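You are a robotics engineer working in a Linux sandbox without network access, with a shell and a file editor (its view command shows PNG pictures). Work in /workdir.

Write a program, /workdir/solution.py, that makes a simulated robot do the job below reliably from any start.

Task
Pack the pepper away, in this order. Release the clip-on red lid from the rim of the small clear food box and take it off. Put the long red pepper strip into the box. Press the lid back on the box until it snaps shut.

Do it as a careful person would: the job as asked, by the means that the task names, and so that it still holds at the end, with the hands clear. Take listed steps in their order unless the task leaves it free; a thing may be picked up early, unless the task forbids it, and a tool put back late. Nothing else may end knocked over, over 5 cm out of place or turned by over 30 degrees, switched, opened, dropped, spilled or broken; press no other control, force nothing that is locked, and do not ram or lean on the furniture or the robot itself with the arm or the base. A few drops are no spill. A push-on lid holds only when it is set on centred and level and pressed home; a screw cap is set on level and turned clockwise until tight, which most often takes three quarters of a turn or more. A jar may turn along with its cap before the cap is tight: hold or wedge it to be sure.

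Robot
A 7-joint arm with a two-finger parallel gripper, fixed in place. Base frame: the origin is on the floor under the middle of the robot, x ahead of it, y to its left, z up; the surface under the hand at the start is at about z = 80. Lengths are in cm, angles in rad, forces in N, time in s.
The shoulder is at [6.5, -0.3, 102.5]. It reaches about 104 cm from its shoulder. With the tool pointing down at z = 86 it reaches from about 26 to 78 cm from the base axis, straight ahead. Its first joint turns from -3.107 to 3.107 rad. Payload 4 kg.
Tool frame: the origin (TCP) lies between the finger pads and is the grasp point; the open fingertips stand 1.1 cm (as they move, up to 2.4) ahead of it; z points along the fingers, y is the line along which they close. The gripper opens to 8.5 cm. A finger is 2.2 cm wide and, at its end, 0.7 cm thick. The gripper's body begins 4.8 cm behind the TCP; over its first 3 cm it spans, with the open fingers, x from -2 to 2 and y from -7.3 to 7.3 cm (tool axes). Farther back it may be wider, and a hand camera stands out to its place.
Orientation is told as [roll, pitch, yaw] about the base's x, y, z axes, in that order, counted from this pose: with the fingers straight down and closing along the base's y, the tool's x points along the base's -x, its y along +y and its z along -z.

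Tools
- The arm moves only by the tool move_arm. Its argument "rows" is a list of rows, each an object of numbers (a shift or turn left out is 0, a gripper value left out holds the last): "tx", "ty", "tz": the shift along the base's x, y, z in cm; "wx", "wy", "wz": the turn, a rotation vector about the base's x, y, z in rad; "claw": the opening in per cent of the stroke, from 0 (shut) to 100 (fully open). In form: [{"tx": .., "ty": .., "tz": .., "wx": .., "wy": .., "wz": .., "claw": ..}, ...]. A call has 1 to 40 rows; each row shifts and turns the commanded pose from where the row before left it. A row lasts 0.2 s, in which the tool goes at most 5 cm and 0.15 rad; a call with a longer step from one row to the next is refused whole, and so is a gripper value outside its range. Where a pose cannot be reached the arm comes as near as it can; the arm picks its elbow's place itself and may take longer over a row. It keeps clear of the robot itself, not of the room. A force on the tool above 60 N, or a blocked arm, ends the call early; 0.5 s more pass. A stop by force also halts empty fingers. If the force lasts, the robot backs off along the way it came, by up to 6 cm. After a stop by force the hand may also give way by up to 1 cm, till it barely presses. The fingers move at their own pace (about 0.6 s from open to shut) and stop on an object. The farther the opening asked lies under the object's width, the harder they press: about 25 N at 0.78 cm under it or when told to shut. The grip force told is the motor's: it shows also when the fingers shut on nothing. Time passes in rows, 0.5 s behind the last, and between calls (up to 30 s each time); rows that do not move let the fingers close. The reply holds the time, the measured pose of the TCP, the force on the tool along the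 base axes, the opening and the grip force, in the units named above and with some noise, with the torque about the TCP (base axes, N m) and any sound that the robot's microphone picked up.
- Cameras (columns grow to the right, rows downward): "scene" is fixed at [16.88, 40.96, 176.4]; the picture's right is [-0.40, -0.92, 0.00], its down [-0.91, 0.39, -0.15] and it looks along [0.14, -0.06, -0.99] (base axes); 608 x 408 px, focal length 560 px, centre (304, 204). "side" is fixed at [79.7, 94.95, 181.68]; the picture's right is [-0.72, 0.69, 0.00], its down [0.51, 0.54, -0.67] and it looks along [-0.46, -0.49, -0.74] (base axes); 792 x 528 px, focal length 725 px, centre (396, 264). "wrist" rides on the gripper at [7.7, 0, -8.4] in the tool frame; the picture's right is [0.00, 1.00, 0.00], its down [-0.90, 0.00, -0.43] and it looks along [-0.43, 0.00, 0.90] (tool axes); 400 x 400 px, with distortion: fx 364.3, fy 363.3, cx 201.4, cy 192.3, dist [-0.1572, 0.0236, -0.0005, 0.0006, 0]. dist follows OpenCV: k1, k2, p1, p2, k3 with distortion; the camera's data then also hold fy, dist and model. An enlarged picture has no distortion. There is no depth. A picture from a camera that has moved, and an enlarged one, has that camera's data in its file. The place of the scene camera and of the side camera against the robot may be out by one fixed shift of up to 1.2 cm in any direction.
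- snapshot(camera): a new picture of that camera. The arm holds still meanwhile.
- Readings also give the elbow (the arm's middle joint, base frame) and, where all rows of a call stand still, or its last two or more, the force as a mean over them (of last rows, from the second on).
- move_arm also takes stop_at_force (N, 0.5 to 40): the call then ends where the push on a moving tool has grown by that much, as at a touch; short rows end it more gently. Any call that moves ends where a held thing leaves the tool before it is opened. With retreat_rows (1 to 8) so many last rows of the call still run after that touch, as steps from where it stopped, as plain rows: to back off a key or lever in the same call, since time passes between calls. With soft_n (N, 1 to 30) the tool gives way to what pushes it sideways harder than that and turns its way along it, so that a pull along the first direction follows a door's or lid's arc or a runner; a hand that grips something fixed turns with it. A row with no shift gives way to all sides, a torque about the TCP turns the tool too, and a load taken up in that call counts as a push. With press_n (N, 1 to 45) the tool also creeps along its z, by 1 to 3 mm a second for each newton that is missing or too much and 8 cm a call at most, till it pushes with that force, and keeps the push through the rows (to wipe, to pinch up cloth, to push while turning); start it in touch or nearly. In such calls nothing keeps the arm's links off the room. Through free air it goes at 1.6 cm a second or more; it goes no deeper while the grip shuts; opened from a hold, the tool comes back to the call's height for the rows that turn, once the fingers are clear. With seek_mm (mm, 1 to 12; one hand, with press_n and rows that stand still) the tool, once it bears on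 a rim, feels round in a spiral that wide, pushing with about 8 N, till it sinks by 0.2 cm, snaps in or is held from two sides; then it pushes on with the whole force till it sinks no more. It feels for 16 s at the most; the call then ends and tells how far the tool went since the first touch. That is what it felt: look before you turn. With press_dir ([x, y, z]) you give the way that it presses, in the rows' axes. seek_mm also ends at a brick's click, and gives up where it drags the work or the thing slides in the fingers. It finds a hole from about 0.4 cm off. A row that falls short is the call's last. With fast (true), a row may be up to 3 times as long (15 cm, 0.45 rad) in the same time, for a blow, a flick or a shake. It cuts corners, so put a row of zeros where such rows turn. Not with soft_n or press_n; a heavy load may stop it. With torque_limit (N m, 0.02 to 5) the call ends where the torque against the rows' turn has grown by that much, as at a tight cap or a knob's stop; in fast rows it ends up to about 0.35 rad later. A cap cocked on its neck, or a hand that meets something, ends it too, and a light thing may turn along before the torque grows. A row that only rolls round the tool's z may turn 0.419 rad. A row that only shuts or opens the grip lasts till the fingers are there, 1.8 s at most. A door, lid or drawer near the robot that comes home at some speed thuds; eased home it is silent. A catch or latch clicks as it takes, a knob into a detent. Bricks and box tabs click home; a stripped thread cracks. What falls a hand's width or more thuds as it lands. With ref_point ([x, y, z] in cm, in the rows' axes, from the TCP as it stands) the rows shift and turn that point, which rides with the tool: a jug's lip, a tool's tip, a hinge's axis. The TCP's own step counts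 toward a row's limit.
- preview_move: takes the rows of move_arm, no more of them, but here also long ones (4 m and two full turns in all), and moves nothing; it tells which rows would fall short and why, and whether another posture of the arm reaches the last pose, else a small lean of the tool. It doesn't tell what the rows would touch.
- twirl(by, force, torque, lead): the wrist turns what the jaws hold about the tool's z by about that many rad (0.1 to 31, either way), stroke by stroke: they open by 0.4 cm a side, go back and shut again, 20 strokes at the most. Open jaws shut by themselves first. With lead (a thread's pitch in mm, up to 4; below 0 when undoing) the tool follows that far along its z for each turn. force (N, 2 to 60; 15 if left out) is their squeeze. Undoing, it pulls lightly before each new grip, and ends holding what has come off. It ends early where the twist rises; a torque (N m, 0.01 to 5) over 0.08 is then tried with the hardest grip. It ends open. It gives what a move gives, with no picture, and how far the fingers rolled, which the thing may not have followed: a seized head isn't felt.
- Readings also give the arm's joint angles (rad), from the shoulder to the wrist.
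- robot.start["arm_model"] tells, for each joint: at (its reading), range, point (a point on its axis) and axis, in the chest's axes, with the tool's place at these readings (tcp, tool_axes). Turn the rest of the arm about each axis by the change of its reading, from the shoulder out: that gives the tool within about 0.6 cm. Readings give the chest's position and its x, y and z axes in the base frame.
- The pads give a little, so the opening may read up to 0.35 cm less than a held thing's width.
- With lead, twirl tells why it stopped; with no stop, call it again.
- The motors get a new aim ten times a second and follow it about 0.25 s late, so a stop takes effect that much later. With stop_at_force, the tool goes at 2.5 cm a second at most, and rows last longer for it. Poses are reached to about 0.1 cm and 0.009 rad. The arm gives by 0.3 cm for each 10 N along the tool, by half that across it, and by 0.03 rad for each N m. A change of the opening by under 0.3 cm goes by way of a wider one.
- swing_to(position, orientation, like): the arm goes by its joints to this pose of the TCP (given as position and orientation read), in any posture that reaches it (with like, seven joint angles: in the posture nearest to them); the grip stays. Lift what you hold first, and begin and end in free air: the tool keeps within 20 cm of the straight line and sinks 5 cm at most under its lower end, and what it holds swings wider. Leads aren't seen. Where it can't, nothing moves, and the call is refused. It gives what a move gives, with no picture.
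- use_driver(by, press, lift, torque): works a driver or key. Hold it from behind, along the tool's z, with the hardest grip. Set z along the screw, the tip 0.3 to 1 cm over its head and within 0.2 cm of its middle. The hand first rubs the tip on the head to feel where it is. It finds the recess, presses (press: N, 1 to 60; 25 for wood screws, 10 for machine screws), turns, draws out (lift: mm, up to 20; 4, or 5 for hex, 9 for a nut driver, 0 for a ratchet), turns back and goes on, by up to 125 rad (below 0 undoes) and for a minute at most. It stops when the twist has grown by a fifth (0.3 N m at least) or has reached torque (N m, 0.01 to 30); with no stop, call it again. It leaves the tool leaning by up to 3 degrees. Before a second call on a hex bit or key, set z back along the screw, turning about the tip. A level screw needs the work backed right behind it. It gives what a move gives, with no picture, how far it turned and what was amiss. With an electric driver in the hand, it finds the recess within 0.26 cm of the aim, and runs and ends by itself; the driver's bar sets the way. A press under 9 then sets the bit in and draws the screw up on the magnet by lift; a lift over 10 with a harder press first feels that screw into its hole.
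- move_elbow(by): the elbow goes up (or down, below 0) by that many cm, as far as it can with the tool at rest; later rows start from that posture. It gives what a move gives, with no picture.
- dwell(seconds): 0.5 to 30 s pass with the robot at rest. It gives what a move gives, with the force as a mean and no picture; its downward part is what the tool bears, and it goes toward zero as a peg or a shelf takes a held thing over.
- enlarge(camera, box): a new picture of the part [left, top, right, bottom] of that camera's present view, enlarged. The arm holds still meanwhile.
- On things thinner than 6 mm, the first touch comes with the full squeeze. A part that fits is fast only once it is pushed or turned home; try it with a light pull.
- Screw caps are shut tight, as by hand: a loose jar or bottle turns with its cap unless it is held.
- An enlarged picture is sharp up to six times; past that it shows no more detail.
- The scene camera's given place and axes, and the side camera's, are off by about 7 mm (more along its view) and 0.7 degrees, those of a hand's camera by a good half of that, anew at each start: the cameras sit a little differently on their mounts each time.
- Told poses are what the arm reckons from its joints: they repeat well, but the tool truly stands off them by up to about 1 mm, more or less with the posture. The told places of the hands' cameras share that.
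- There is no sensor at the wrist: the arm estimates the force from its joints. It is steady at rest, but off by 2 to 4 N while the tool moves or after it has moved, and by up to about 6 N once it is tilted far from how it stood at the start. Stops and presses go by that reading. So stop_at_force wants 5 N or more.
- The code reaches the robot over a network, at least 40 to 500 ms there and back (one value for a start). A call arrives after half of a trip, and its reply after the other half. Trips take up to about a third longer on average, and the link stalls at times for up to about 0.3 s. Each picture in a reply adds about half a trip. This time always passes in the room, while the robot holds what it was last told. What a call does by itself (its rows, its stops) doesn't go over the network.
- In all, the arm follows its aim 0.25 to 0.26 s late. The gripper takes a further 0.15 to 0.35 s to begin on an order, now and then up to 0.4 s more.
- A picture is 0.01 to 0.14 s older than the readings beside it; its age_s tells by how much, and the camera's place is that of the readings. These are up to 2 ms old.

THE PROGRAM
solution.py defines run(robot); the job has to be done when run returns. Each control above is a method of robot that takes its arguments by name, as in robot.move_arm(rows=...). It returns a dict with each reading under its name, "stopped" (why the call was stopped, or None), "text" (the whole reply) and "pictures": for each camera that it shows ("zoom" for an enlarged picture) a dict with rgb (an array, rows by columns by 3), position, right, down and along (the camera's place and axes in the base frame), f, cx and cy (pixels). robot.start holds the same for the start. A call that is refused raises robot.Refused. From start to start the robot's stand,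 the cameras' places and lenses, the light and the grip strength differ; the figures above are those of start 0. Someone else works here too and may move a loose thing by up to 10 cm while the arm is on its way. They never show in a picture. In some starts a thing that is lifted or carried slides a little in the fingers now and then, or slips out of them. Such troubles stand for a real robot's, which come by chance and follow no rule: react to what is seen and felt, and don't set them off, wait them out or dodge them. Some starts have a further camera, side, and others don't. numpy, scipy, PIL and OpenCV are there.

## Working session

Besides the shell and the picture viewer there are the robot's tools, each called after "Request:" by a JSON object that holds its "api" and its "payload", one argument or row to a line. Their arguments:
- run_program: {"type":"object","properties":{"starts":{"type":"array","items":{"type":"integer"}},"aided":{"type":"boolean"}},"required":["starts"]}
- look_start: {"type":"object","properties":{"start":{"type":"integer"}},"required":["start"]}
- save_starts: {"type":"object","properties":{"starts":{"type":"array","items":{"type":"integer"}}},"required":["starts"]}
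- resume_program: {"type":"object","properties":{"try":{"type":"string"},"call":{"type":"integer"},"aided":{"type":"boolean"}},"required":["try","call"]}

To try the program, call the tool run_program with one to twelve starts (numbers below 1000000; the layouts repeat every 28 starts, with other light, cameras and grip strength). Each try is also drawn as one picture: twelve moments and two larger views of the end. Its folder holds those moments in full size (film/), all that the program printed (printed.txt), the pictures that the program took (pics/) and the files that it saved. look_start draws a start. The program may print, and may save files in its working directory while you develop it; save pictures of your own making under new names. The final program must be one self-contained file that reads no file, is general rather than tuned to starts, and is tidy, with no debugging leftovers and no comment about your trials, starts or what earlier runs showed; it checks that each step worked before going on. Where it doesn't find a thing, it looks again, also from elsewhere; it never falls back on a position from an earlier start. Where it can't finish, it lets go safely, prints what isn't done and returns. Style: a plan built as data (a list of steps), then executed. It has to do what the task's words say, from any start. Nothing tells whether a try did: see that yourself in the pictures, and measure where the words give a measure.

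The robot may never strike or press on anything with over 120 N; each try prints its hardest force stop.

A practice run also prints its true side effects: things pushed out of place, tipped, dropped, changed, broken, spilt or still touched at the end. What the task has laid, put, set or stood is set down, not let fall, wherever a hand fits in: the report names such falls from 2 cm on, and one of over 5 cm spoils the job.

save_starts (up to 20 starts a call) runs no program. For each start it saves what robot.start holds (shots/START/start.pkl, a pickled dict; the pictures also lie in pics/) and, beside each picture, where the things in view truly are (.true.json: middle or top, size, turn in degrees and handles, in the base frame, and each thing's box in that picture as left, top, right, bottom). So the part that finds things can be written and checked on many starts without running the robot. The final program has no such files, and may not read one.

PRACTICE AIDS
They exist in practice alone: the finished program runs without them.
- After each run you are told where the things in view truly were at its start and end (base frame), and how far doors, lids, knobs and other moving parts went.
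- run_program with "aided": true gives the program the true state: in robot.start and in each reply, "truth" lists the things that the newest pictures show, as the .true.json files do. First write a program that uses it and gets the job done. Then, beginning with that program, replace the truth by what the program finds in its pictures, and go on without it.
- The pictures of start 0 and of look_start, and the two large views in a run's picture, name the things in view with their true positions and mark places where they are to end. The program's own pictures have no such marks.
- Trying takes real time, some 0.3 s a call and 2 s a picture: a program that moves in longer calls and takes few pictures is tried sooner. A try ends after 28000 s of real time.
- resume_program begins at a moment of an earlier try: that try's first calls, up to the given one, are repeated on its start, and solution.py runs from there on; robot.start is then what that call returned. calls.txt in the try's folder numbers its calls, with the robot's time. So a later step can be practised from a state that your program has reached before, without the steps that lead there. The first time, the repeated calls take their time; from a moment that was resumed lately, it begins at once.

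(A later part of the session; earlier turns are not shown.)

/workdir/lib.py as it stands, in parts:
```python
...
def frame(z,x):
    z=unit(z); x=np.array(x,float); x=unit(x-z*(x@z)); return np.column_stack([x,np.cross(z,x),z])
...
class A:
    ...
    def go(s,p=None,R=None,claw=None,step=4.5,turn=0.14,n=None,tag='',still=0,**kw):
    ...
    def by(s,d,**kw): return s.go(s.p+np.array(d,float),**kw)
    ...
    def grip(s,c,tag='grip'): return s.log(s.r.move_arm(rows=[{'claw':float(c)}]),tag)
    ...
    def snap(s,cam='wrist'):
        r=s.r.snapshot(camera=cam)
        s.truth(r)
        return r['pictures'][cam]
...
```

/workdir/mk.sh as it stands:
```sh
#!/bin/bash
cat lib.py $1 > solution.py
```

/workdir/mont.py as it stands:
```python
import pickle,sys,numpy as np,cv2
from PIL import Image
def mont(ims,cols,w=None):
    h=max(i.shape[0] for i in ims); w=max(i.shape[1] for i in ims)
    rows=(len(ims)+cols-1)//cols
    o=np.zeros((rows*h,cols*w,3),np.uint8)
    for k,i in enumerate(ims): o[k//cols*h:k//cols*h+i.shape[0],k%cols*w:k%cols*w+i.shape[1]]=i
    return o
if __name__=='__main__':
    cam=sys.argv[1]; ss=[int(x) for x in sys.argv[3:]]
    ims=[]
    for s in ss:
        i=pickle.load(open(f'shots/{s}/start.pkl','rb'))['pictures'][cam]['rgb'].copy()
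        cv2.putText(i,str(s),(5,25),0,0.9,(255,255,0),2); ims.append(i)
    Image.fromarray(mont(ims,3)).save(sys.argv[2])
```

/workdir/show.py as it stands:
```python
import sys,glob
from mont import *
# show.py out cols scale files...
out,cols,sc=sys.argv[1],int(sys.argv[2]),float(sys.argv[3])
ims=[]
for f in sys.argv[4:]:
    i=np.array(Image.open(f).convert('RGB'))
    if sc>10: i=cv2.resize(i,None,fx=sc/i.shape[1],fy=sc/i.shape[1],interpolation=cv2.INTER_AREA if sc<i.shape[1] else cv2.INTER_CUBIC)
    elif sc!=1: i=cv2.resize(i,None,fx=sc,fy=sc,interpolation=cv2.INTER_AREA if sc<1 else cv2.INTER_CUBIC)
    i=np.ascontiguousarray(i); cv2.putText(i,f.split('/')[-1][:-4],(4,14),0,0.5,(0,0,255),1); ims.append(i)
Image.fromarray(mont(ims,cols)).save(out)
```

```bash
cd /workdir && cat $(ls -d runs/* | tail -1)/printed.txt | cut -c1-190
```

```text
grip t=150.5 p [43.22, 18.45, 86.87] o [0.002, 0.0, -1.567] F [0.5, -1.2, -1.4] T [0.32, 0.01, 0.07] w 6.17 0.0  mean force: [0.03, -1.11, -1.4]
       food box [43.2, 27.6, 83.0] y-90.0 t0  | lid [43.2, 27.6, 86.1] y-90.0 t0 
{'name': 'lid', 'centre': [43.2, 27.6, 86.1], 'size': [17.0, 9.8, 1.7], 'yaw': -90.0, 'tilt': 0, 'foot_top_z': [85.2, 86.9]}
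 t=151.9 p [43.18, 17.24, 86.8] o [0.002, 0.0, -1.569] F [0.2, -0.2, -0.7] T [0.19, -0.16, -0.04] w 6.17 0.0 
 t=153.1 p [43.18, 17.22, 92.85] o [0.004, 0.0, -1.567] F [0.5, 0.5, -0.4] T [-0.04, -0.12, -0.14] w 6.17 0.1 
       food box [43.2, 27.6, 83.0] y-90.0 t0  | lid [43.2, 27.6, 86.1] y-90.0 t0 
 t=154.9 p [43.12, 27.59, 91.96] o [-0.002, 0.003, -1.572] F [-0.1, -0.9, 0.3] T [0.22, -0.17, 0.03] w 0.0 29.4 
       food box [43.2, 27.6, 83.0] y-90.0 t0  | lid [43.2, 27.6, 86.1] y-90.0 t0 
 t=156.2 p [43.15, 27.52, 89.76] o [-0.002, 0.002, -1.572] F [0.7, -1.9, 0.8] T [0.59, -0.18, -0.13] w 0.0 30.0 
 t=157.4 p [43.18, 27.62, 89.38] o [-0.002, 0.003, -1.572] F [0.2, -0.8, 0.4] T [0.26, -0.15, -0.07] w 0.0 29.0  mean force: [0.06, -0.38, 0.77]
       food box [43.2, 27.6, 83.0] y-90.0 t0  | lid [43.2, 27.6, 86.1] y-90.0 t0 
 t=158.8 p [43.19, 27.65, 89.29] o [-0.002, 0.003, -1.572] F [-1.6, -0.8, 0.4] T [0.33, -0.34, -0.05] w 0.0 29.4  mean force: [-1.21, -0.83, 0.42]
       food box [43.2, 27.6, 83.0] y-90.0 t0  | lid [43.2, 27.6, 86.1] y-90.0 t0 
 t=160.1 p [43.19, 27.64, 89.17] o [-0.002, 0.003, -1.572] F [-1.5, -1.2, -0.7] T [0.37, -0.26, 0.09] w 0.0 28.9  mean force: [-1.53, -0.92, -0.57]
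       food box [43.2, 27.6, 83.0] y-90.0 t0  | lid [43.2, 27.6, 86.1] y-90.0 t0 
 t=161.5 p [43.19, 27.63, 89.09] o [-0.002, 0.003, -1.572] F [-1.2, -0.2, -0.4] T [0.19, -0.23, 0.17] w 0.0 29.4  mean force: [-1.05, -0.39, -0.43]
       food box [43.2, 27.6, 83.0] y-90.0 t0  | lid [43.2, 27.6, 86.1] y-90.0 t0 
 t=162.8 p [43.19, 27.64, 89.0] o [-0.002, 0.003, -1.572] F [0.1, -0.7, 1.4] T [0.36, -0.12, 0.1] w 0.0 29.2  mean force: [0.0, -0.25, 1.17]
       food box [43.2, 27.6, 83.0] y-90.0 t0  | lid [43.2, 27.6, 86.1] y-90.0 t0 
 t=164.1 p [43.21, 27.65, 88.97] o [0.0, 0.003, -1.572] F [-0.3, -0.3, 2.6] T [0.26, -0.25, 0.06] w 0.0 31.0  mean force: [-0.27, -0.31, 2.42]
       food box [43.2, 27.6, 83.0] y-90.0 t0  | lid [43.2, 27.6, 86.1] y-90.0 t0 
 t=165.7 p [43.18, 27.61, 88.96] o [0.0, 0.005, -1.572] F [-0.1, 1.2, 4.3] T [0.15, -0.14, 0.08] w 0.0 30.4  mean force: [-0.01, 1.01, 4.26]
       food box [43.2, 27.6, 83.0] y-90.0 t0  | lid [43.2, 27.6, 86.0] y-90.0 t0 
 t=167.0 p [43.19, 27.62, 88.95] o [0.0, 0.003, -1.572] F [-1.0, -0.3, 6.7] T [0.19, -0.12, 0.08] w 0.0 30.3  mean force: [-1.12, -0.17, 6.46]
       food box [43.2, 27.6, 83.0] y-90.0 t0  | lid [43.2, 27.6, 86.0] y-90.0 t0 
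 t=168.3 p [43.2, 27.63, 88.95] o [0.0, 0.003, -1.572] F [-0.5, 0.1, 6.5] T [0.17, -0.08, 0.1] w 0.0 30.8  mean force: [-0.78, 0.0, 6.46]
       food box [43.2, 27.6, 83.0] y-90.0 t0  | lid [43.2, 27.6, 86.0] y-90.0 t0 
 t=169.7 p [43.21, 27.63, 88.92] o [0.001, 0.005, -1.573] F [-0.9, 0.3, 8.1] T [0.29, -0.18, 0.12] w 0.0 30.8  mean force: [-0.86, 0.04, 7.97]
       food box [43.2, 27.6, 83.0] y-90.0 t0  | lid [43.2, 27.6, 86.0] y-90.0 t0 
 t=171.0 p [43.24, 27.65, 88.91] o [0.0, 0.005, -1.573] F [-1.9, -0.9, 10.6] T [0.17, -0.26, 0.12] w 0.0 31.0  mean force: [-2.29, -1.07, 10.25]
       food box [43.2, 27.6, 83.0] y-90.0 t0  | lid [43.2, 27.6, 86.0] y-90.0 t0 
 t=172.4 p [43.24, 27.66, 88.91] o [0.003, 0.005, -1.573] F [0.1, -0.7, 11.3] T [0.23, -0.13, 0.08] w 0.0 31.6  mean force: [-0.14, -0.56, 11.27]
       food box [43.2, 27.6, 83.0] y-90.0 t0  | lid [43.2, 27.6, 86.0] y-90.0 t0 
 t=173.5 p [43.19, 27.55, 93.3] o [0.0, 0.003, -1.573] F [-0.7, -1.1, -1.5] T [0.23, -0.17, 0.03] w 0.0 28.7  heard: snap
       food box [43.2, 27.5, 83.0] y-90.0 t0  | lid [43.2, 27.5, 86.1] y-90.0 t0 
{'name': 'lid', 'centre': [43.2, 27.5, 86.1], 'size': [17.0, 9.8, 1.7], 'yaw': -90.0, 'tilt': 0, 'foot_top_z': [85.2, 86.9]}
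```

```bash
cd /workdir && tail -2 runs/024_start3/calls.txt; cat > e18.py <<'EOF'
def run(robot):
    a=A(robot)
    R=frame([0,0,-1],[0,1,0])
    a.snap()
    L=a.T['lid']['centre']
    for d in ([0,6],[0,-6],[2.5,0],[-2.5,0]):
        a.go([L[0]+d[0],L[1]+d[1],90.5],R,step=3)
        a.go([L[0]+d[0],L[1]+d[1],88.5],R,step=0.25,stop_at_force=5)
        a.go(n=1,still=6,press_n=30); a.snap()
        a.by([0,0,2]); a.snap()
    L=a.T['lid']['centre']
    a.go([L[0],L[1]-10.5,91],R,claw=68)
    a.go([L[0],L[1]-10.5,86.4],R,step=2)
    a.go([L[0],L[1]-9.15,86.4],R,step=0.3)
    a.grip(0); a.snap()
    a.by([0,0,1.5],step=0.3); a.snap(); print(a.T['lid'],a.T['food box'])
    a.by([0,0,-1.5],step=0.3); a.snap()
EOF
./mk.sh e18.py
```

```text
169 173.5 s move_arm
170 173.6 s snapshot
```

Request:
{"api": "resume_program", "payload": {
  "try": "024_start3",
  "call": 170,
  "aided": true
}}

```text
start 3: the program ran to its end; ended at 206 s after 34 calls; force stops 0; side effects: none; picture: runs/025_start3/film.png
truly, at the start (base frame, cm): food box middle [44.0, 27.0, 83.0], turned -90.0 degrees; pepper strip middle [63.1, 1.0, 81.2], turned -90.0 degrees; kitchen timer dial middle [57.5, -32.5, 84.8], turned to 0.0 degrees (shut 0.0, open 355.0); carrot piece middle [63.0, -11.0, 81.8], turned -90.0 degrees; kitchen timer middle [57.5, -32.5, 81.7], turned -80.0 degrees; chopping board middle [68.0, -4.9, 80.2], turned -90.0 degrees
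truly, at the end (base frame, cm): food box middle [42.1, 22.9, 83.0], turned -80.0 degrees; lid middle [42.0, 22.9, 86.1], turned -80.0 degrees; utensil drawer middle [46.3, 11.6, 70.2], slid to 0.0 (shut 0.0, open 33.0); minced chicken middle [63.4, 25.2, 82.0]; mince cup middle [65.7, 23.4, 83.8], turned -72.0 degrees; chicken morsel middle [66.7, 28.2, 82.1]; chopping board middle [68.0, -4.9, 80.2], turned -90.0 degrees; carrot piece middle [63.0, -11.0, 81.8], turned -90.0 degrees; starch cup middle [78.8, 23.6, 83.8], turned -99.0 degrees; stove knob middle [70.3, 42.0, 84.0], turned to 0.0 degrees (shut 0.0, open 170.0)
truly, parts that move: kitchen timer dial turns from 0 (shut) to 355 (open) degrees: 0 at the start, 0 to 0 on the way, 0 at the end; utensil drawer slides from 0 (shut) to 330 (open) mm: 0 at the start, 0 to 0 on the way, 0 at the end; stove knob turns from 0 (shut) to 170 (open) degrees: 0 at the start, 0 to 0 on the way, 0 at the end; gas can lever slides from 0 (shut) to 24 (open) mm: 0 at the start, 0 to 0 on the way, 0 at the end; gas can cover turns from 0 (shut) to 108 (open) degrees: -0 at the start, -0 to -0 on the way, -0 at the end
he force on the tool changed by as much as was asked; the commanded pose now lies on the ro
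 t=190.6 p [45.68, 27.58, 88.9] o [0.009, 0.004, -1.569] F [-5.2, -3.6, 29.8] T [0.01, -0.04, -0.07] w 0.0 30.8  mean force: [-4.46, -3.53, 24.16]
       food box [43.8, 21.9, 83.0] y-90.0 t0  | lid [43.7, 21.9, 86.1] y-90.0 t0 
 t=191.5 p [45.6, 27.48, 89.18] o [-0.003, -0.002, -1.569] F [-0.9, -0.4, 0.9] T [0.14, -0.09, -0.12] w 0.0 29.7 
       food box [43.8, 21.9, 83.0] y-90.0 t0  | lid [43.7, 21.9, 86.1] y-90.0 t0 
 t=192.6 p [40.68, 27.39, 88.98] o [-0.002, -0.007, -1.57] F [1.0, 0.1, 2.1] T [0.31, -0.14, 0.03] w 0.0 31.0 
 t=193.8 p [40.63, 27.42, 88.99] o [-0.002, -0.007, -1.57] F [0.8, 0.3, 0.4] T [0.08, 0.02, 0.03] w 0.0 30.9 STOP stopped in row 3: the force on the tool changed by as much as was asked; the commanded pose now lies on the ro
 t=195.8 p [40.65, 27.46, 88.9] o [-0.004, -0.002, -1.571] F [-5.5, -3.5, 29.3] T [0.03, -0.22, -0.01] w 0.0 31.1  mean force: [-4.43, -2.99, 24.75]
       food box [42.3, 22.0, 83.0] y-83.0 t0  | lid [42.3, 22.0, 86.1] y-83.0 t0 
 t=196.7 p [40.57, 27.38, 89.31] o [-0.011, -0.009, -1.571] F [-1.8, 0.6, -0.6] T [0.03, -0.33, -0.09] w 0.0 29.7 
       food box [42.3, 22.0, 83.0] y-83.0 t0  | lid [42.3, 22.0, 86.1] y-83.0 t0 
 t=198.2 p [42.17, 11.39, 89.4] o [-0.008, -0.002, -1.567] F [0.5, -0.1, -0.1] T [0.12, 0.06, 0.21] w 5.78 0.1 
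 t=199.4 p [42.24, 11.44, 84.78] o [-0.009, -0.005, -1.569] F [1.0, -0.8, 1.1] T [0.32, 0.13, 0.25] w 5.78 0.1 
 t=201.0 p [42.19, 12.79, 84.82] o [-0.009, -0.005, -1.569] F [-0.9, 0.6, -0.1] T [0.0, -0.07, -0.01] w 5.81 0.3 
grip t=202.8 p [42.19, 12.78, 84.82] o [-0.009, -0.005, -1.569] F [-1.1, 1.6, 0.0] T [-0.1, -0.08, -0.05] w 0.0 33.3  mean force: [-1.12, 1.37, -0.04]
       food box [42.1, 22.9, 83.0] y-80.0 t0  | lid [42.0, 22.9, 86.1] y-80.0 t0 
 t=204.6 p [42.23, 12.79, 86.34] o [-0.007, -0.005, -1.569] F [-1.6, -0.1, -0.2] T [-0.02, -0.26, -0.09] w 0.0 32.5 
       food box [42.1, 22.9, 83.0] y-80.0 t0  | lid [42.0, 22.9, 86.1] y-80.0 t0 
{'name': 'lid', 'centre': [42.0, 22.9, 86.1], 'size': [17.0, 9.8, 1.7], 'yaw': -80.0, 'tilt': 0, 'foot_top_z': [85.2, 86.9]} {'name': 'food box', 'centre': [42.1, 22.9, 83.0], 'size': [16.2, 9.0, 6.1], 'yaw': -80.0, 'tilt': 0, 'foot_top_z': [80.0, 86.1]}
 t=206.3 p [42.18, 12.75, 84.83] o [-0.01, -0.005, -1.569] F [-0.4, -0.5, 0.6] T [0.21, -0.02, 0.0] w 0.0 33.1 
       food box [42.1, 22.9, 83.0] y-80.0 t0  | lid [42.0, 22.9, 86.1] y-80.0 t0
```

```bash
cd /workdir && cat $(ls -d runs/* | tail -1)/printed.txt | cut -c1-190
```

```text
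       food box [43.2, 27.5, 83.0] y-90.0 t0  | lid [43.2, 27.5, 86.1] y-90.0 t0 
 t=175.2 p [43.15, 33.56, 90.48] o [-0.002, 0.002, -1.572] F [-0.3, 0.0, -1.3] T [-0.04, -0.15, 0.06] w 0.0 29.8 
 t=177.5 p [43.15, 33.55, 88.97] o [-0.002, 0.004, -1.572] F [-0.4, 0.1, 1.2] T [0.03, -0.13, 0.0] w 0.0 31.4 STOP stopped in row 8: the force on the tool changed by as much as was asked; th
 t=179.4 p [43.32, 33.67, 88.9] o [0.005, 0.004, -1.575] F [-5.6, -4.1, 30.4] T [-0.02, 0.06, 0.02] w 0.0 30.5  mean force: [-4.12, -3.24, 23.97]
       food box [43.3, 27.7, 83.0] y-90.0 t0  | lid [43.3, 27.7, 86.1] y-90.0 t0 
 t=180.4 p [43.2, 33.51, 89.07] o [0.004, 0.0, -1.574] F [0.7, -0.3, 1.3] T [0.24, 0.14, 0.1] w 0.0 29.4 
       food box [43.4, 27.7, 83.0] y-90.0 t0  | lid [43.3, 27.6, 86.1] y-90.0 t0 
 t=182.1 p [43.12, 21.34, 88.96] o [0.003, -0.004, -1.571] F [0.9, 1.3, 3.4] T [0.1, 0.0, -0.16] w 0.0 31.3 
 t=183.2 p [43.12, 21.29, 88.98] o [0.003, -0.004, -1.571] F [-0.4, -0.2, 0.5] T [-0.02, -0.19, -0.16] w 0.0 30.3 STOP stopped in row 2: the force on the tool changed by as much as was asked
 t=185.2 p [43.2, 21.39, 88.9] o [-0.002, -0.003, -1.571] F [-5.8, -5.6, 31.6] T [0.09, -0.05, -0.05] w 0.0 31.6  mean force: [-5.06, -4.72, 25.06]
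       food box [43.4, 21.2, 83.0] y-90.0 t0  | lid [43.4, 21.2, 86.0] y-90.0 t0 
 t=186.1 p [43.1, 21.38, 89.39] o [-0.002, -0.003, -1.571] F [1.9, 0.6, -1.1] T [0.08, 0.1, 0.05] w 0.0 29.1 
       food box [43.4, 21.2, 83.0] y-90.0 t0  | lid [43.3, 21.2, 86.1] y-90.0 t0 
 t=187.5 p [45.5, 27.49, 88.99] o [-0.003, -0.005, -1.571] F [0.3, -2.1, 0.5] T [0.21, -0.01, 0.09] w 0.0 30.7 
 t=188.6 p [45.61, 27.54, 88.98] o [-0.002, -0.003, -1.571] F [-1.2, -1.7, 0.8] T [0.24, -0.14, -0.06] w 0.0 30.8 STOP stopped in row 2: the force on the tool changed by as much as was asked
 t=190.6 p [45.68, 27.58, 88.9] o [0.009, 0.004, -1.569] F [-5.2, -3.6, 29.8] T [0.01, -0.04, -0.07] w 0.0 30.8  mean force: [-4.46, -3.53, 24.16]
       food box [43.8, 21.9, 83.0] y-90.0 t0  | lid [43.7, 21.9, 86.1] y-90.0 t0 
 t=191.5 p [45.6, 27.48, 89.18] o [-0.003, -0.002, -1.569] F [-0.9, -0.4, 0.9] T [0.14, -0.09, -0.12] w 0.0 29.7 
       food box [43.8, 21.9, 83.0] y-90.0 t0  | lid [43.7, 21.9, 86.1] y-90.0 t0 
 t=192.6 p [40.68, 27.39, 88.98] o [-0.002, -0.007, -1.57] F [1.0, 0.1, 2.1] T [0.31, -0.14, 0.03] w 0.0 31.0 
 t=193.8 p [40.63, 27.42, 88.99] o [-0.002, -0.007, -1.57] F [0.8, 0.3, 0.4] T [0.08, 0.02, 0.03] w 0.0 30.9 STOP stopped in row 3: the force on the tool changed by as much as was asked; the
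 t=195.8 p [40.65, 27.46, 88.9] o [-0.004, -0.002, -1.571] F [-5.5, -3.5, 29.3] T [0.03, -0.22, -0.01] w 0.0 31.1  mean force: [-4.43, -2.99, 24.75]
       food box [42.3, 22.0, 83.0] y-83.0 t0  | lid [42.3, 22.0, 86.1] y-83.0 t0 
 t=196.7 p [40.57, 27.38, 89.31] o [-0.011, -0.009, -1.571] F [-1.8, 0.6, -0.6] T [0.03, -0.33, -0.09] w 0.0 29.7 
       food box [42.3, 22.0, 83.0] y-83.0 t0  | lid [42.3, 22.0, 86.1] y-83.0 t0 
 t=198.2 p [42.17, 11.39, 89.4] o [-0.008, -0.002, -1.567] F [0.5, -0.1, -0.1] T [0.12, 0.06, 0.21] w 5.78 0.1 
 t=199.4 p [42.24, 11.44, 84.78] o [-0.009, -0.005, -1.569] F [1.0, -0.8, 1.1] T [0.32, 0.13, 0.25] w 5.78 0.1 
 t=201.0 p [42.19, 12.79, 84.82] o [-0.009, -0.005, -1.569] F [-0.9, 0.6, -0.1] T [0.0, -0.07, -0.01] w 5.81 0.3 
grip t=202.8 p [42.19, 12.78, 84.82] o [-0.009, -0.005, -1.569] F [-1.1, 1.6, 0.0] T [-0.1, -0.08, -0.05] w 0.0 33.3  mean force: [-1.12, 1.37, -0.04]
       food box [42.1, 22.9, 83.0] y-80.0 t0  | lid [42.0, 22.9, 86.1] y-80.0 t0 
 t=204.6 p [42.23, 12.79, 86.34] o [-0.007, -0.005, -1.569] F [-1.6, -0.1, -0.2] T [-0.02, -0.26, -0.09] w 0.0 32.5 
       food box [42.1, 22.9, 83.0] y-80.0 t0  | lid [42.0, 22.9, 86.1] y-80.0 t0 
{'name': 'lid', 'centre': [42.0, 22.9, 86.1], 'size': [17.0, 9.8, 1.7], 'yaw': -80.0, 'tilt': 0, 'foot_top_z': [85.2, 86.9]} {'name': 'food box', 'centre': [42.1, 22.9, 83.0], 'size': [16.2,
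 t=206.3 p [42.18, 12.75, 84.83] o [-0.01, -0.005, -1.569] F [-0.4, -0.5, 0.6] T [0.21, -0.02, 0.0] w 0.0 33.1 
       food box [42.1, 22.9, 83.0] y-80.0 t0  | lid [42.0, 22.9, 86.1] y-80.0 t0 
```

```bash
cd /workdir && cat > e18.py <<'EOF'
def run(robot):
    a=A(robot)
    R=frame([0,0,-1],[0,1,0])
    a.snap()
    L=a.T['lid']['centre']
    a.go([L[0],L[1]-10.5,92],R,claw=68)
    a.go([L[0],L[1]-10.5,86.4],R,step=2)
    a.go([L[0],L[1]-9.15,86.4],R,step=0.3)
    a.grip(0); a.snap()
    a.by([0,0,1.5],step=0.3); a.snap(); print(a.T['lid'],a.T['food box'])
    a.by([0,0,-1.5],step=0.3); a.snap()
    r=a.r.move_arm(rows=[{'tz':0.}]*3); print(r['text'])
    r=a.r.move_arm(rows=[{'tz':-0.2}]*8,stop_at_force=5); print(r['text'])
EOF
./mk.sh e18.py
```

```text
(no output)
```

Request:
{"api": "resume_program", "payload": {
  "try": "024_start3",
  "call": 170,
  "aided": true
}}

```text
start 3: the program ran to its end; ended at 186 s after 12 calls; force stops 0; side effects: food box/cap is still touched; picture: runs/026_start3/film.png
truly, at the start (base frame, cm): food box middle [44.0, 27.0, 83.0], turned -90.0 degrees; pepper strip middle [63.1, 1.0, 81.2], turned -90.0 degrees; kitchen timer dial middle [57.5, -32.5, 84.8], turned to 0.0 degrees (shut 0.0, open 355.0); carrot piece middle [63.0, -11.0, 81.8], turned -90.0 degrees; kitchen timer middle [57.5, -32.5, 81.7], turned -80.0 degrees; chopping board middle [68.0, -4.9, 80.2], turned -90.0 degrees
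truly, at the end (base frame, cm): food box middle [43.2, 27.6, 83.0], turned -90.0 degrees; lid middle [43.2, 27.6, 86.1], turned -90.0 degrees; utensil drawer middle [46.3, 11.6, 70.2], slid to 0.0 (shut 0.0, open 33.0); minced chicken middle [63.4, 25.2, 82.0]; mince cup middle [65.7, 23.4, 83.8], turned -72.0 degrees; chicken morsel middle [66.7, 28.2, 82.1]; chopping board middle [68.0, -4.9, 80.2], turned -90.0 degrees; carrot piece middle [63.0, -11.0, 81.8], turned -90.0 degrees; stove knob middle [70.3, 42.0, 84.0], turned to 0.0 degrees (shut 0.0, open 170.0); starch cup middle [78.8, 23.6, 83.8], turned -99.0 degrees; gas can lever middle [71.2, 48.7, 85.4], slid to 0.0 (shut 0.0, open 2.4)
truly, parts that move: kitchen timer dial turns from 0 (shut) to 355 (open) degrees: 0 at the start, 0 to 0 on the way, 0 at the end; utensil drawer slides from 0 (shut) to 330 (open) mm: 0 at the start, 0 to 0 on the way, 0 at the end; stove knob turns from 0 (shut) to 170 (open) degrees: 0 at the start, 0 to 0 on the way, 0 at the end; gas can lever slides from 0 (shut) to 24 (open) mm: 0 at the start, 0 to 0 on the way, 0 at the end; gas can cover turns from 0 (shut) to 108 (open) degrees: -0 at the start, -0 to -0 on the way, -0 at the end
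       food box [43.2, 27.5, 83.0] y-90.0 t0  | lid [43.2, 27.5, 86.1] y-90.0 t0 
 t=175.0 p [43.21, 16.96, 92.01] o [-0.002, 0.004, -1.572] F [0.0, 0.9, -1.3] T [-0.16, -0.05, 0.03] w 5.81 0.0 
 t=176.2 p [43.25, 17.0, 86.39] o [-0.002, -0.002, -1.571] F [-0.2, -0.8, 1.1] T [0.14, -0.07, 0.16] w 5.78 0.1 
 t=177.8 p [43.22, 18.36, 86.35] o [-0.002, -0.002, -1.571] F [0.0, -2.1, 0.1] T [0.46, -0.18, 0.08] w 5.81 0.0 
grip t=179.5 p [43.21, 18.34, 86.36] o [-0.002, -0.002, -1.571] F [0.4, -1.2, 0.3] T [0.34, -0.05, 0.12] w 5.02 40.6  mean force: [0.6, -1.34, 0.55]
       food box [43.2, 27.6, 83.0] y-90.0 t0  | lid [43.2, 27.5, 86.1] y-90.0 t0 
 t=181.2 p [43.17, 18.42, 87.88] o [-0.002, -0.003, -1.571] F [-0.4, -0.7, -1.6] T [0.05, -0.06, 0.0] w 5.02 40.5 
       food box [43.2, 27.6, 84.5] y-90.0 t0  | lid [43.1, 27.6, 87.5] y-90.0 t0 
{'name': 'lid', 'centre': [43.1, 27.6, 87.5], 'size': [17.0, 9.8, 1.7], 'yaw': -90.0, 'tilt': 0, 'foot_top_z': [86.7, 88.4]} {'name': 'food box', 'centre': [43.2, 27.6, 84.5], 'size': [16.2, 9.0, 6.1], 'yaw': -90.0, 'tilt': 0, 'foot_top_z': [81.4, 87.6]}
 t=183.0 p [43.22, 18.34, 86.4] o [-0.002, -0.003, -1.573] F [0.1, 0.2, -2.0] T [-0.24, -0.07, 0.05] w 5.02 40.8 
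       food box [43.2, 27.6, 83.0] y-90.0 t0  | lid [43.2, 27.6, 86.1] y-90.0 t0 
clock: 184.3
position: [43.24, 18.35, 86.41]
orientation: [-0.002, -0.005, -1.571]
force: [-0.2, -0.4, -2.3]
mean force: [0.01, -0.21, -2.1]
ft_torque: [-0.14, -0.21, 0.02]
grip_width: 5.02
gripper_force: 41.1
joint angles: [0.651, 0.487, 0.269, 1.888, -0.171, 0.792, 1.279]
elbow: [22.11, 11.62, 139.6]
joints allow a turn about the tool's z of: [5.236, -2.967]
chest position: [0.0, 0.0, 102.49]
chest axes: [[1.0, 0.0, 0.0], [0.0, 1.0, 0.0], [0.0, 0.0, 1.0]]
clock: 185.5
position: [43.26, 18.37, 86.37]
orientation: [-0.002, -0.002, -1.571]
force: [1.0, 0.4, 0.2]
ft_torque: [-0.08, -0.06, 0.09]
grip_width: 5.02
gripper_force: 40.7
joint angles: [0.648, 0.487, 0.265, 1.888, -0.173, 0.789, 1.283]
elbow: [22.19, 11.52, 139.61]
joints allow a turn about the tool's z of: [5.236, -2.967]
chest position: [0.0, 0.0, 102.49]
chest axes: [[1.0, 0.0, 0.0], [0.0, 1.0, 0.0], [0.0, 0.0, 1.0]]
stopped in row 3: the force on the tool changed by as much as was asked; the commanded pose now lies on the row's line, as far along as the tool got
```

```bash
cd /workdir && cat $(ls -d runs/* | tail -1)/printed.txt | cut -c1-390 | head -16
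```

```text
       food box [43.2, 27.5, 83.0] y-90.0 t0  | lid [43.2, 27.5, 86.1] y-90.0 t0 
 t=175.0 p [43.21, 16.96, 92.01] o [-0.002, 0.004, -1.572] F [0.0, 0.9, -1.3] T [-0.16, -0.05, 0.03] w 5.81 0.0 
 t=176.2 p [43.25, 17.0, 86.39] o [-0.002, -0.002, -1.571] F [-0.2, -0.8, 1.1] T [0.14, -0.07, 0.16] w 5.78 0.1 
 t=177.8 p [43.22, 18.36, 86.35] o [-0.002, -0.002, -1.571] F [0.0, -2.1, 0.1] T [0.46, -0.18, 0.08] w 5.81 0.0 
grip t=179.5 p [43.21, 18.34, 86.36] o [-0.002, -0.002, -1.571] F [0.4, -1.2, 0.3] T [0.34, -0.05, 0.12] w 5.02 40.6  mean force: [0.6, -1.34, 0.55]
       food box [43.2, 27.6, 83.0] y-90.0 t0  | lid [43.2, 27.5, 86.1] y-90.0 t0 
 t=181.2 p [43.17, 18.42, 87.88] o [-0.002, -0.003, -1.571] F [-0.4, -0.7, -1.6] T [0.05, -0.06, 0.0] w 5.02 40.5 
       food box [43.2, 27.6, 84.5] y-90.0 t0  | lid [43.1, 27.6, 87.5] y-90.0 t0 
{'name': 'lid', 'centre': [43.1, 27.6, 87.5], 'size': [17.0, 9.8, 1.7], 'yaw': -90.0, 'tilt': 0, 'foot_top_z': [86.7, 88.4]} {'name': 'food box', 'centre': [43.2, 27.6, 84.5], 'size': [16.2, 9.0, 6.1], 'yaw': -90.0, 'tilt': 0, 'foot_top_z': [81.4, 87.6]}
 t=183.0 p [43.22, 18.34, 86.4] o [-0.002, -0.003, -1.573] F [0.1, 0.2, -2.0] T [-0.24, -0.07, 0.05] w 5.02 40.8 
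       food box [43.2, 27.6, 83.0] y-90.0 t0  | lid [43.2, 27.6, 86.1] y-90.0 t0 
clock: 184.3
position: [43.24, 18.35, 86.41]
orientation: [-0.002, -0.005, -1.571]
force: [-0.2, -0.4, -2.3]
mean force: [0.01, -0.21, -2.1]
```

```bash
cd /workdir && cat > chk.py <<'EOF'
import json,pickle,glob,numpy as np
for n in range(40):
    s=pickle.load(open(f'shots/{n}/start.pkl','rb'))
    T={}
    vis={}
    for f in glob.glob(f'shots/{n}/pics/*.true.json'):
        cam=f.split('_')[-1].split('.')[0]
        for t in json.load(open(f))['things']:
            T[t['name']]=t
            if 'box' in t: vis.setdefault(t['name'],[]).append(cam)
    g=lambda k:(T[k]['centre'],T[k]['size'],T[k]['yaw'],vis.get(k)) if k in T else None
    c=s['pictures']['scene']
    print(n,np.round(s['position']),s['orientation'],'j7 %.2f'%s['joint angles'][6],'cam',np.round(c['position']),round(c['f']),'side' in s['pictures'],g('food box'),g('lid'),g('pepper strip'))
print(s.keys()); print(s['arm_model'])
EOF
python3 chk.py | cut -c1-330
```

```text
0 [ 24.  29. 111.] [0.0, 0.0, 0.0] j7 2.13 cam [ 17.  41. 176.] 560 True ([19.1, 50.2, 83.0], [16.2, 9.0, 6.1], -45.0, ['wrist', 'side']) ([19.1, 50.2, 85.9], [17.0, 9.8, 1.7], -45.0, ['wrist', 'side', 'scene']) ([50.9, 45.3, 81.2], [7.4, 2.5, 1.6], -45.0, ['wrist', 'side', 'scene'])
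1 [  4.  37. 118.] [0.002, 0.0, 0.002] j7 1.54 cam [ 69.  25. 203.] 560 True ([22.6, 53.7, 83.0], [16.2, 9.0, 6.1], -45.0, ['wrist', 'side']) ([22.6, 53.7, 85.9], [17.0, 9.8, 1.7], -45.0, ['wrist', 'side', 'scene']) ([54.5, 48.9, 81.2], [7.4, 2.5, 1.6], -45.0, ['wrist', 'side', 'scene'])
2 [ 11.  36. 109.] [0.002, 0.0, 0.0] j7 1.72 cam [ 51.  31. 170.] 531 True ([15.5, 53.7, 83.0], [16.2, 9.0, 6.1], -45.0, ['wrist', 'side']) ([15.5, 53.7, 85.9], [17.0, 9.8, 1.7], -45.0, ['wrist', 'side', 'scene']) ([47.4, 48.8, 81.2], [7.4, 2.5, 1.6], -45.0, ['wrist', 'side', 'scene'])
3 [ 44. -15. 113.] [0.0, -0.002, 0.0] j7 -2.65 cam [ 68.  -3. 169.] 444 True ([44.0, 27.0, 83.0], [16.2, 9.0, 6.1], -90.0, ['side']) None ([63.1, 1.0, 81.2], [7.4, 2.5, 1.6], -90.0, ['wrist', 'side', 'scene'])
4 [ 10.  36. 113.] [0.0, 0.0, 0.0] j7 1.70 cam [ 42.   8. 206.] 560 True ([19.1, 50.2, 83.0], [16.2, 9.0, 6.1], -45.0, ['wrist', 'side']) ([19.1, 50.2, 85.9], [17.0, 9.8, 1.7], -45.0, ['wrist', 'side', 'scene']) ([50.9, 45.3, 81.2], [7.4, 2.5, 1.6], -45.0, ['wrist', 'side', 'scene'])
5 [ 46.  19. 115.] [0.0, 0.0, 0.0] j7 2.54 cam [ 12.  46. 172.] 507 True ([22.6, 53.7, 83.0], [16.2, 9.0, 6.1], -45.0, ['side']) None ([54.5, 48.9, 81.2], [7.4, 2.5, 1.6], -45.0, ['wrist', 'side', 'scene'])
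6 [ 47.  27. 109.] [-0.002, -0.001, -0.002] j7 2.44 cam [  5.  53. 170.] 466 True ([15.5, 53.7, 83.0], [16.2, 9.0, 6.1], -45.0, ['side']) None ([47.4, 48.8, 81.2], [7.4, 2.5, 1.6], -45.0, ['wrist', 'side', 'scene'])
7 [ 44.  14. 108.] [0.0, 0.0, 0.0] j7 2.48 cam [ 33.  39. 171.] 557 True ([44.0, 27.0, 83.0], [16.2, 9.0, 6.1], -90.0, ['side']) ([44.0, 27.0, 85.9], [17.0, 9.8, 1.7], -90.0, ['wrist', 'side', 'scene']) ([63.1, 1.0, 81.2], [7.4, 2.5, 1.6], -90.0, ['wrist', 'side', 'scene'])
8 [ 19.  33. 115.] [0.0, 0.002, 0.002] j7 1.94 cam [ 44.  21. 172.] 560 True ([19.1, 50.2, 83.0], [16.2, 9.0, 6.1], -45.0, ['wrist', 'side']) ([19.1, 50.2, 85.9], [17.0, 9.8, 1.7], -45.0, ['wrist', 'side', 'scene']) ([51.0, 45.3, 81.2], [7.4, 2.5, 1.6], -45.0, ['wrist', 'side', 'scene'])
9 [  5.  37. 113.] [-0.002, 0.0, 0.0] j7 1.54 cam [ 26.  63. 175.] 560 True ([22.6, 53.7, 83.0], [16.2, 9.0, 6.1], -45.0, ['wrist', 'side']) ([22.6, 53.7, 85.9], [17.0, 9.8, 1.7], -45.0, ['wrist', 'side', 'scene']) ([54.5, 48.8, 81.2], [7.4, 2.5, 1.6], -45.0, ['wrist', 'side', 'scene'])
10 [ 20.  32. 111.] [0.0, 0.0, 0.002] j7 1.99 cam [ 22.  38. 176.] 494 True ([15.5, 53.7, 83.0], [16.2, 9.0, 6.1], -45.0, ['wrist', 'side']) ([15.5, 53.7, 85.9], [17.0, 9.8, 1.7], -45.0, ['wrist', 'side', 'scene']) ([47.4, 48.8, 81.2], [7.4, 2.5, 1.6], -45.0, ['wrist', 'side', 'scene'])
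11 [ 44. -15. 109.] [0.0, -0.002, 0.002] j7 -2.60 cam [ 51.   7. 174.] 451 True ([44.0, 27.0, 83.0], [16.2, 9.0, 6.1], -90.0, ['side']) None ([63.1, 1.0, 81.2], [7.4, 2.5, 1.6], -90.0, ['wrist', 'side', 'scene'])
12 [ 38.  32. 113.] [0.002, 0.0, 0.002] j7 2.37 cam [ 15.  46. 176.] 560 True ([19.1, 50.2, 83.0], [16.2, 9.0, 6.1], -45.0, ['side']) ([19.1, 50.2, 85.9], [17.0, 9.8, 1.7], -45.0, ['wrist', 'side', 'scene']) ([50.9, 45.3, 81.2], [7.4, 2.5, 1.6], -45.0, ['wrist', 'side', 'scene'])
13 [ 44.  31. 108.] [0.0, 0.0, 0.0] j7 2.43 cam [ 20.  28. 175.] 560 True ([22.6, 53.7, 83.0], [16.2, 9.0, 6.1], -45.0, ['side']) ([22.6, 53.7, 85.9], [17.0, 9.8, 1.7], -45.0, ['side', 'scene']) ([54.5, 48.8, 81.2], [7.4, 2.5, 1.6], -45.0, ['wrist', 'side', 'scene'])
14 [ -4.  37. 111.] [-0.002, 0.004, -0.002] j7 1.24 cam [ 29.  13. 170.] 560 True ([15.5, 53.7, 83.0], [16.2, 9.0, 6.1], -45.0, ['wrist', 'side', 'scene']) ([15.5, 53.7, 85.9], [17.0, 9.8, 1.7], -45.0, ['wrist', 'side', 'scene']) ([47.4, 48.8, 81.2], [7.4, 2.5, 1.6], -45.0, ['wrist', 'side', 'scene'])
15 [ 37.   5. 115.] [0.002, -0.002, 0.0] j7 2.43 cam [ 56.   6. 174.] 466 True ([44.0, 27.0, 83.0], [16.2, 9.0, 6.1], -90.0, ['wrist', 'side']) ([44.0, 27.0, 85.9], [17.0, 9.8, 1.7], -90.0, ['wrist', 'side', 'scene']) ([63.1, 1.0, 81.2], [7.4, 2.5, 1.6], -90.0, ['wrist', 'side', 'scene'])
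16 [ 35.  13. 116.] [-0.001, -0.002, 0.0] j7 2.72 cam [ 21.  53. 174.] 560 True ([19.1, 50.2, 83.0], [16.2, 9.0, 6.1], -45.0, ['side']) None ([50.9, 45.3, 81.2], [7.4, 2.5, 1.6], -45.0, ['wrist', 'side', 'scene'])
17 [ -8.  37. 110.] [0.0, 0.0, 0.002] j7 1.04 cam [ 32.  70. 212.] 560 True ([22.6, 53.7, 83.0], [16.2, 9.0, 6.1], -45.0, ['wrist', 'side']) ([22.6, 53.7, 85.9], [17.0, 9.8, 1.7], -45.0, ['wrist', 'side', 'scene']) ([54.5, 48.9, 81.2], [7.4, 2.5, 1.6], -45.0, ['side', 'scene'])
18 [-10.  36. 115.] [0.0, 0.0, 0.0] j7 0.93 cam [ 27.  50. 178.] 437 True ([15.5, 53.7, 83.0], [16.2, 9.0, 6.1], -45.0, ['wrist', 'side']) ([15.5, 53.7, 85.9], [17.0, 9.8, 1.7], -45.0, ['wrist', 'side', 'scene']) ([47.4, 48.8, 81.2], [7.4, 2.5, 1.6], -45.0, ['wrist', 'side', 'scene'])
19 [ 35.  30. 115.] [0.0, 0.0, -0.002] j7 2.35 cam [ 60. -11. 170.] 476 True ([44.0, 27.0, 83.0], [16.2, 9.0, 6.1], -90.0, ['wrist', 'side']) ([44.0, 27.0, 85.9], [17.0, 9.8, 1.7], -90.0, ['wrist', 'side', 'scene']) ([63.1, 1.0, 81.2], [7.4, 2.5, 1.6], -90.0, ['wrist', 'side', 'scene'])
20 [ 25.  28. 115.] [0.0, 0.0, 0.002] j7 2.18 cam [ 51.  41. 171.] 466 True ([15.5, 53.7, 83.0], [16.2, 9.0, 6.1], -45.0, ['wrist', 'side']) ([15.5, 53.7, 85.9], [17.0, 9.8, 1.7], -45.0, ['wrist', 'side', 'scene']) ([47.4, 48.8, 81.2], [7.4, 2.5, 1.6], -45.0, ['wrist', 'side', 'scene'])
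21 [ 44.  -2. 115.] [0.0, -0.001, -0.002] j7 2.57 cam [  2.  31. 202.] 560 True ([44.0, 27.0, 83.0], [16.2, 9.0, 6.1], -90.0, ['wrist', 'side', 'scene']) ([44.0, 27.0, 85.9], [17.0, 9.8, 1.7], -90.0, ['wrist', 'side', 'scene']) ([63.1, 1.0, 81.2], [7.4, 2.5, 1.6], -90.0, ['wrist', 'side', 'scene'])
22 [  7.  37. 110.] [0.002, 0.0, 0.0] j7 1.59 cam [ 22.  35. 176.] 560 True ([15.5, 53.7, 83.0], [16.2, 9.0, 6.1], -45.0, ['wrist', 'side']) ([15.5, 53.7, 85.9], [17.0, 9.8, 1.7], -45.0, ['wrist', 'side', 'scene']) ([47.4, 48.8, 81.2], [7.4, 2.5, 1.6], -45.0, ['wrist', 'side', 'scene'])
23 [ 38.  -2. 116.] [0.0, 0.0, 0.0] j7 2.52 cam [ 30.  30. 173.] 543 True ([44.0, 27.0, 83.0], [16.2, 9.0, 6.1], -90.0, ['wrist', 'side']) ([44.0, 27.0, 85.9], [17.0, 9.8, 1.7], -90.0, ['wrist', 'side', 'scene']) ([63.1, 1.0, 81.2], [7.4, 2.5, 1.6], -90.0, ['wrist', 'side', 'scene'])
24 [ 19.  32. 114.] [0.0, 0.0, -0.002] j7 1.97 cam [ 25.  55. 175.] 560 True ([15.6, 53.7, 83.0], [16.2, 9.0, 6.1], -45.0, ['wrist', 'side']) ([15.6, 53.7, 85.9], [17.0, 9.8, 1.7], -45.0, ['wrist', 'side', 'scene']) ([47.4, 48.8, 81.2], [7.4, 2.5, 1.6], -45.0, ['wrist', 'side', 'scene'])
25 [ 22.  31. 114.] [0.0, 0.0, 0.0] j7 2.05 cam [ 42.  44. 170.] 560 True ([44.0, 27.0, 83.0], [16.2, 9.0, 6.1], -90.0, ['wrist', 'side']) ([44.0, 27.0, 85.9], [17.0, 9.8, 1.7], -90.0, ['wrist', 'side', 'scene']) ([63.1, 1.0, 81.2], [7.4, 2.5, 1.6], -90.0, ['side', 'scene'])
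26 [ -9.  37. 110.] [0.001, 0.0, 0.0] j7 0.90 cam [ 21.  13. 173.] 560 True ([15.5, 53.7, 83.0], [16.2, 9.0, 6.1], -45.0, ['wrist', 'side']) ([15.5, 53.7, 85.9], [17.0, 9.8, 1.7], -45.0, ['wrist', 'side', 'scene']) ([47.4, 48.8, 81.2], [7.4, 2.5, 1.6], -45.0, ['side', 'scene'])
27 [ 22.  39. 108.] [0.002, -0.002, -0.002] j7 1.97 cam [ 53.  27. 175.] 560 True ([44.0, 27.0, 83.0], [16.2, 9.0, 6.1], -90.0, ['wrist', 'side']) ([44.0, 27.0, 85.9], [17.0, 9.8, 1.7], -90.0, ['wrist', 'side', 'scene']) ([63.1, 1.0, 81.2], [7.4, 2.5, 1.6], -90.0, ['side', 'scene'])
28 [ 18.  33. 116.] [0.0, 0.0, 0.002] j7 1.94 cam [ 16.  33. 176.] 464 True ([19.1, 50.2, 83.0], [16.2, 9.0, 6.1], -45.0, ['wrist', 'side']) ([19.1, 50.2, 85.9], [17.0, 9.8, 1.7], -45.0, ['wrist', 'side', 'scene']) ([50.9, 45.3, 81.2], [7.4, 2.5, 1.6], -45.0, ['wrist', 'side', 'scene'])
29 [ 34.  17. 113.] [0.0, 0.002, 0.002] j7 2.59 cam [ 52.  30. 172.] 539 True ([22.6, 53.7, 83.0], [16.2, 9.0, 6.1], -45.0, ['side']) None ([54.5, 48.9, 81.2], [7.4, 2.5, 1.6], -45.0, ['wrist', 'side', 'scene'])
30 [ 21.  41. 109.] [0.002, 0.0, 0.0] j7 1.98 cam [ 16.  63. 173.] 560 True ([15.5, 53.7, 83.0], [16.2, 9.0, 6.1], -45.0, ['side']) ([15.5, 53.7, 85.9], [17.0, 9.8, 1.7], -45.0, ['wrist', 'side', 'scene']) ([47.4, 48.8, 81.2], [7.4, 2.5, 1.6], -45.0, ['wrist', 'side', 'scene'])
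31 [ 28.  25. 117.] [0.0, 0.0, 0.0] j7 2.28 cam [ 55.  -0. 174.] 477 True ([44.0, 27.0, 83.0], [16.2, 9.0, 6.1], -90.0, ['wrist', 'side']) ([44.0, 27.0, 85.9], [17.0, 9.8, 1.7], -90.0, ['wrist', 'side', 'scene']) ([63.1, 1.0, 81.2], [7.4, 2.5, 1.6], -90.0, ['wrist', 'side', 'scene'])
32 [ 28.  26. 116.] [0.0, 0.0, 0.002] j7 2.28 cam [  6.  53. 173.] 560 True ([19.1, 50.2, 83.0], [16.2, 9.0, 6.1], -45.0, ['wrist', 'side']) ([19.1, 50.2, 85.9], [17.0, 9.8, 1.7], -45.0, ['wrist', 'side', 'scene']) ([50.9, 45.3, 81.2], [7.4, 2.5, 1.6], -45.0, ['wrist', 'side', 'scene'])
33 [ 33.  32. 110.] [0.0, 0.0, 0.0] j7 2.26 cam [ 56.  48. 172.] 444 True ([22.6, 53.7, 83.0], [16.2, 9.0, 6.1], -45.0, ['wrist', 'side']) ([22.6, 53.7, 85.9], [17.0, 9.8, 1.7], -45.0, ['wrist', 'side', 'scene']) ([54.5, 48.9, 81.2], [7.4, 2.5, 1.6], -45.0, ['wrist', 'side', 'scene'])
34 [  3.  38. 112.] [0.0, 0.0, 0.002] j7 1.48 cam [ 51.  54. 170.] 450 True ([15.6, 53.7, 83.0], [16.2, 9.0, 6.1], -45.0, ['wrist', 'side']) ([15.6, 53.7, 85.9], [17.0, 9.8, 1.7], -45.0, ['wrist', 'side', 'scene']) ([47.4, 48.8, 81.2], [7.4, 2.5, 1.6], -45.0, ['wrist', 'side', 'scene'])
35 [ 46.   5. 111.] [0.0, 0.0, 0.0] j7 2.65 cam [ 31.  24. 174.] 534 True ([44.0, 27.0, 83.0], [16.2, 9.0, 6.1], -90.0, ['wrist', 'side']) ([44.0, 27.0, 85.9], [17.0, 9.8, 1.7], -90.0, ['wrist', 'side', 'scene']) ([63.1, 1.0, 81.2], [7.4, 2.5, 1.6], -90.0, ['wrist', 'side', 'scene'])
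36 [ -9.  36. 114.] [-0.003, 0.0, 0.002] j7 0.95 cam [ 26.  52. 178.] 560 True ([19.1, 50.2, 83.0], [16.2, 9.0, 6.1], -45.0, ['wrist', 'side']) ([19.1, 50.2, 85.9], [17.0, 9.8, 1.7], -45.0, ['wrist', 'side', 'scene']) ([50.9, 45.3, 81.2], [7.4, 2.5, 1.6], -45.0, ['side', 'scene'])
37 [ 26.  33. 113.] [0.0, 0.0, 0.0] j7 2.13 cam [ 45.  51. 175.] 473 True ([22.6, 53.7, 83.0], [16.2, 9.0, 6.1], -45.0, ['wrist', 'side']) ([22.6, 53.7, 85.9], [17.0, 9.8, 1.7], -45.0, ['wrist', 'side', 'scene']) ([54.5, 48.8, 81.2], [7.4, 2.5, 1.6], -45.0, ['wrist', 'side', 'scene'])
38 [ 16.  34. 116.] [0.0, 0.0, 0.002] j7 1.87 cam [ -5.  51. 170.] 542 True ([15.5, 53.7, 83.0], [16.2, 9.0, 6.1], -45.0, ['wrist', 'side']) ([15.5, 53.7, 85.9], [17.0, 9.8, 1.7], -45.0, ['wrist', 'side', 'scene']) ([47.4, 48.8, 81.2], [7.4, 2.5, 1.6], -45.0, ['wrist', 'side', 'scene'])
39 [ 37.   5. 115.] [0.0, 0.0, 0.0] j7 2.42 cam [ 10.  28. 205.] 560 True ([44.0, 27.0, 83.0], [16.2, 9.0, 6.1], -90.0, ['wrist', 'side']) ([44.0, 27.0, 85.9], [17.0, 9.8, 1.7], -90.0, ['wrist', 'side', 'scene']) ([63.1, 1.0, 81.2], [7.4, 2.5, 1.6], -90.0, ['wrist', 'side', 'scene'])
dict_keys(['stopped', 'text', 'clock', 'position', 'orientation', 'force', 'ft_torque', 'grip_width', 'gripper_force', 'joint angles', 'elbow', 'chest position', 'chest axes', 'pictures', 'arm_model'])
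{'at': [2.00399, -0.44454, 1.25053, 1.55387, 0.42603, 1.72142, 2.42461], 'range': [[-3.05433, 3.05433], [-2.19911, 2.19911], [-3.05433, 3.05433], [0.03491, 2.53073], [-3.05433, 3.05433], [-2.04204, 2.04204], [-3.05433, 3.05433]], 'point': [[6.0, 0.0, -12.84], [6.49, 0.23, 0.0], [10.86, -7.72, 18.99], [14.25, -15.52, 38.25], [29.
```

```bash
cd /workdir && python3 show.py v/a.png 5 390 $(for i in $(seq 0 19); do echo shots/$i/pics/000_scene.png; done)
```

```text
(no output)
```

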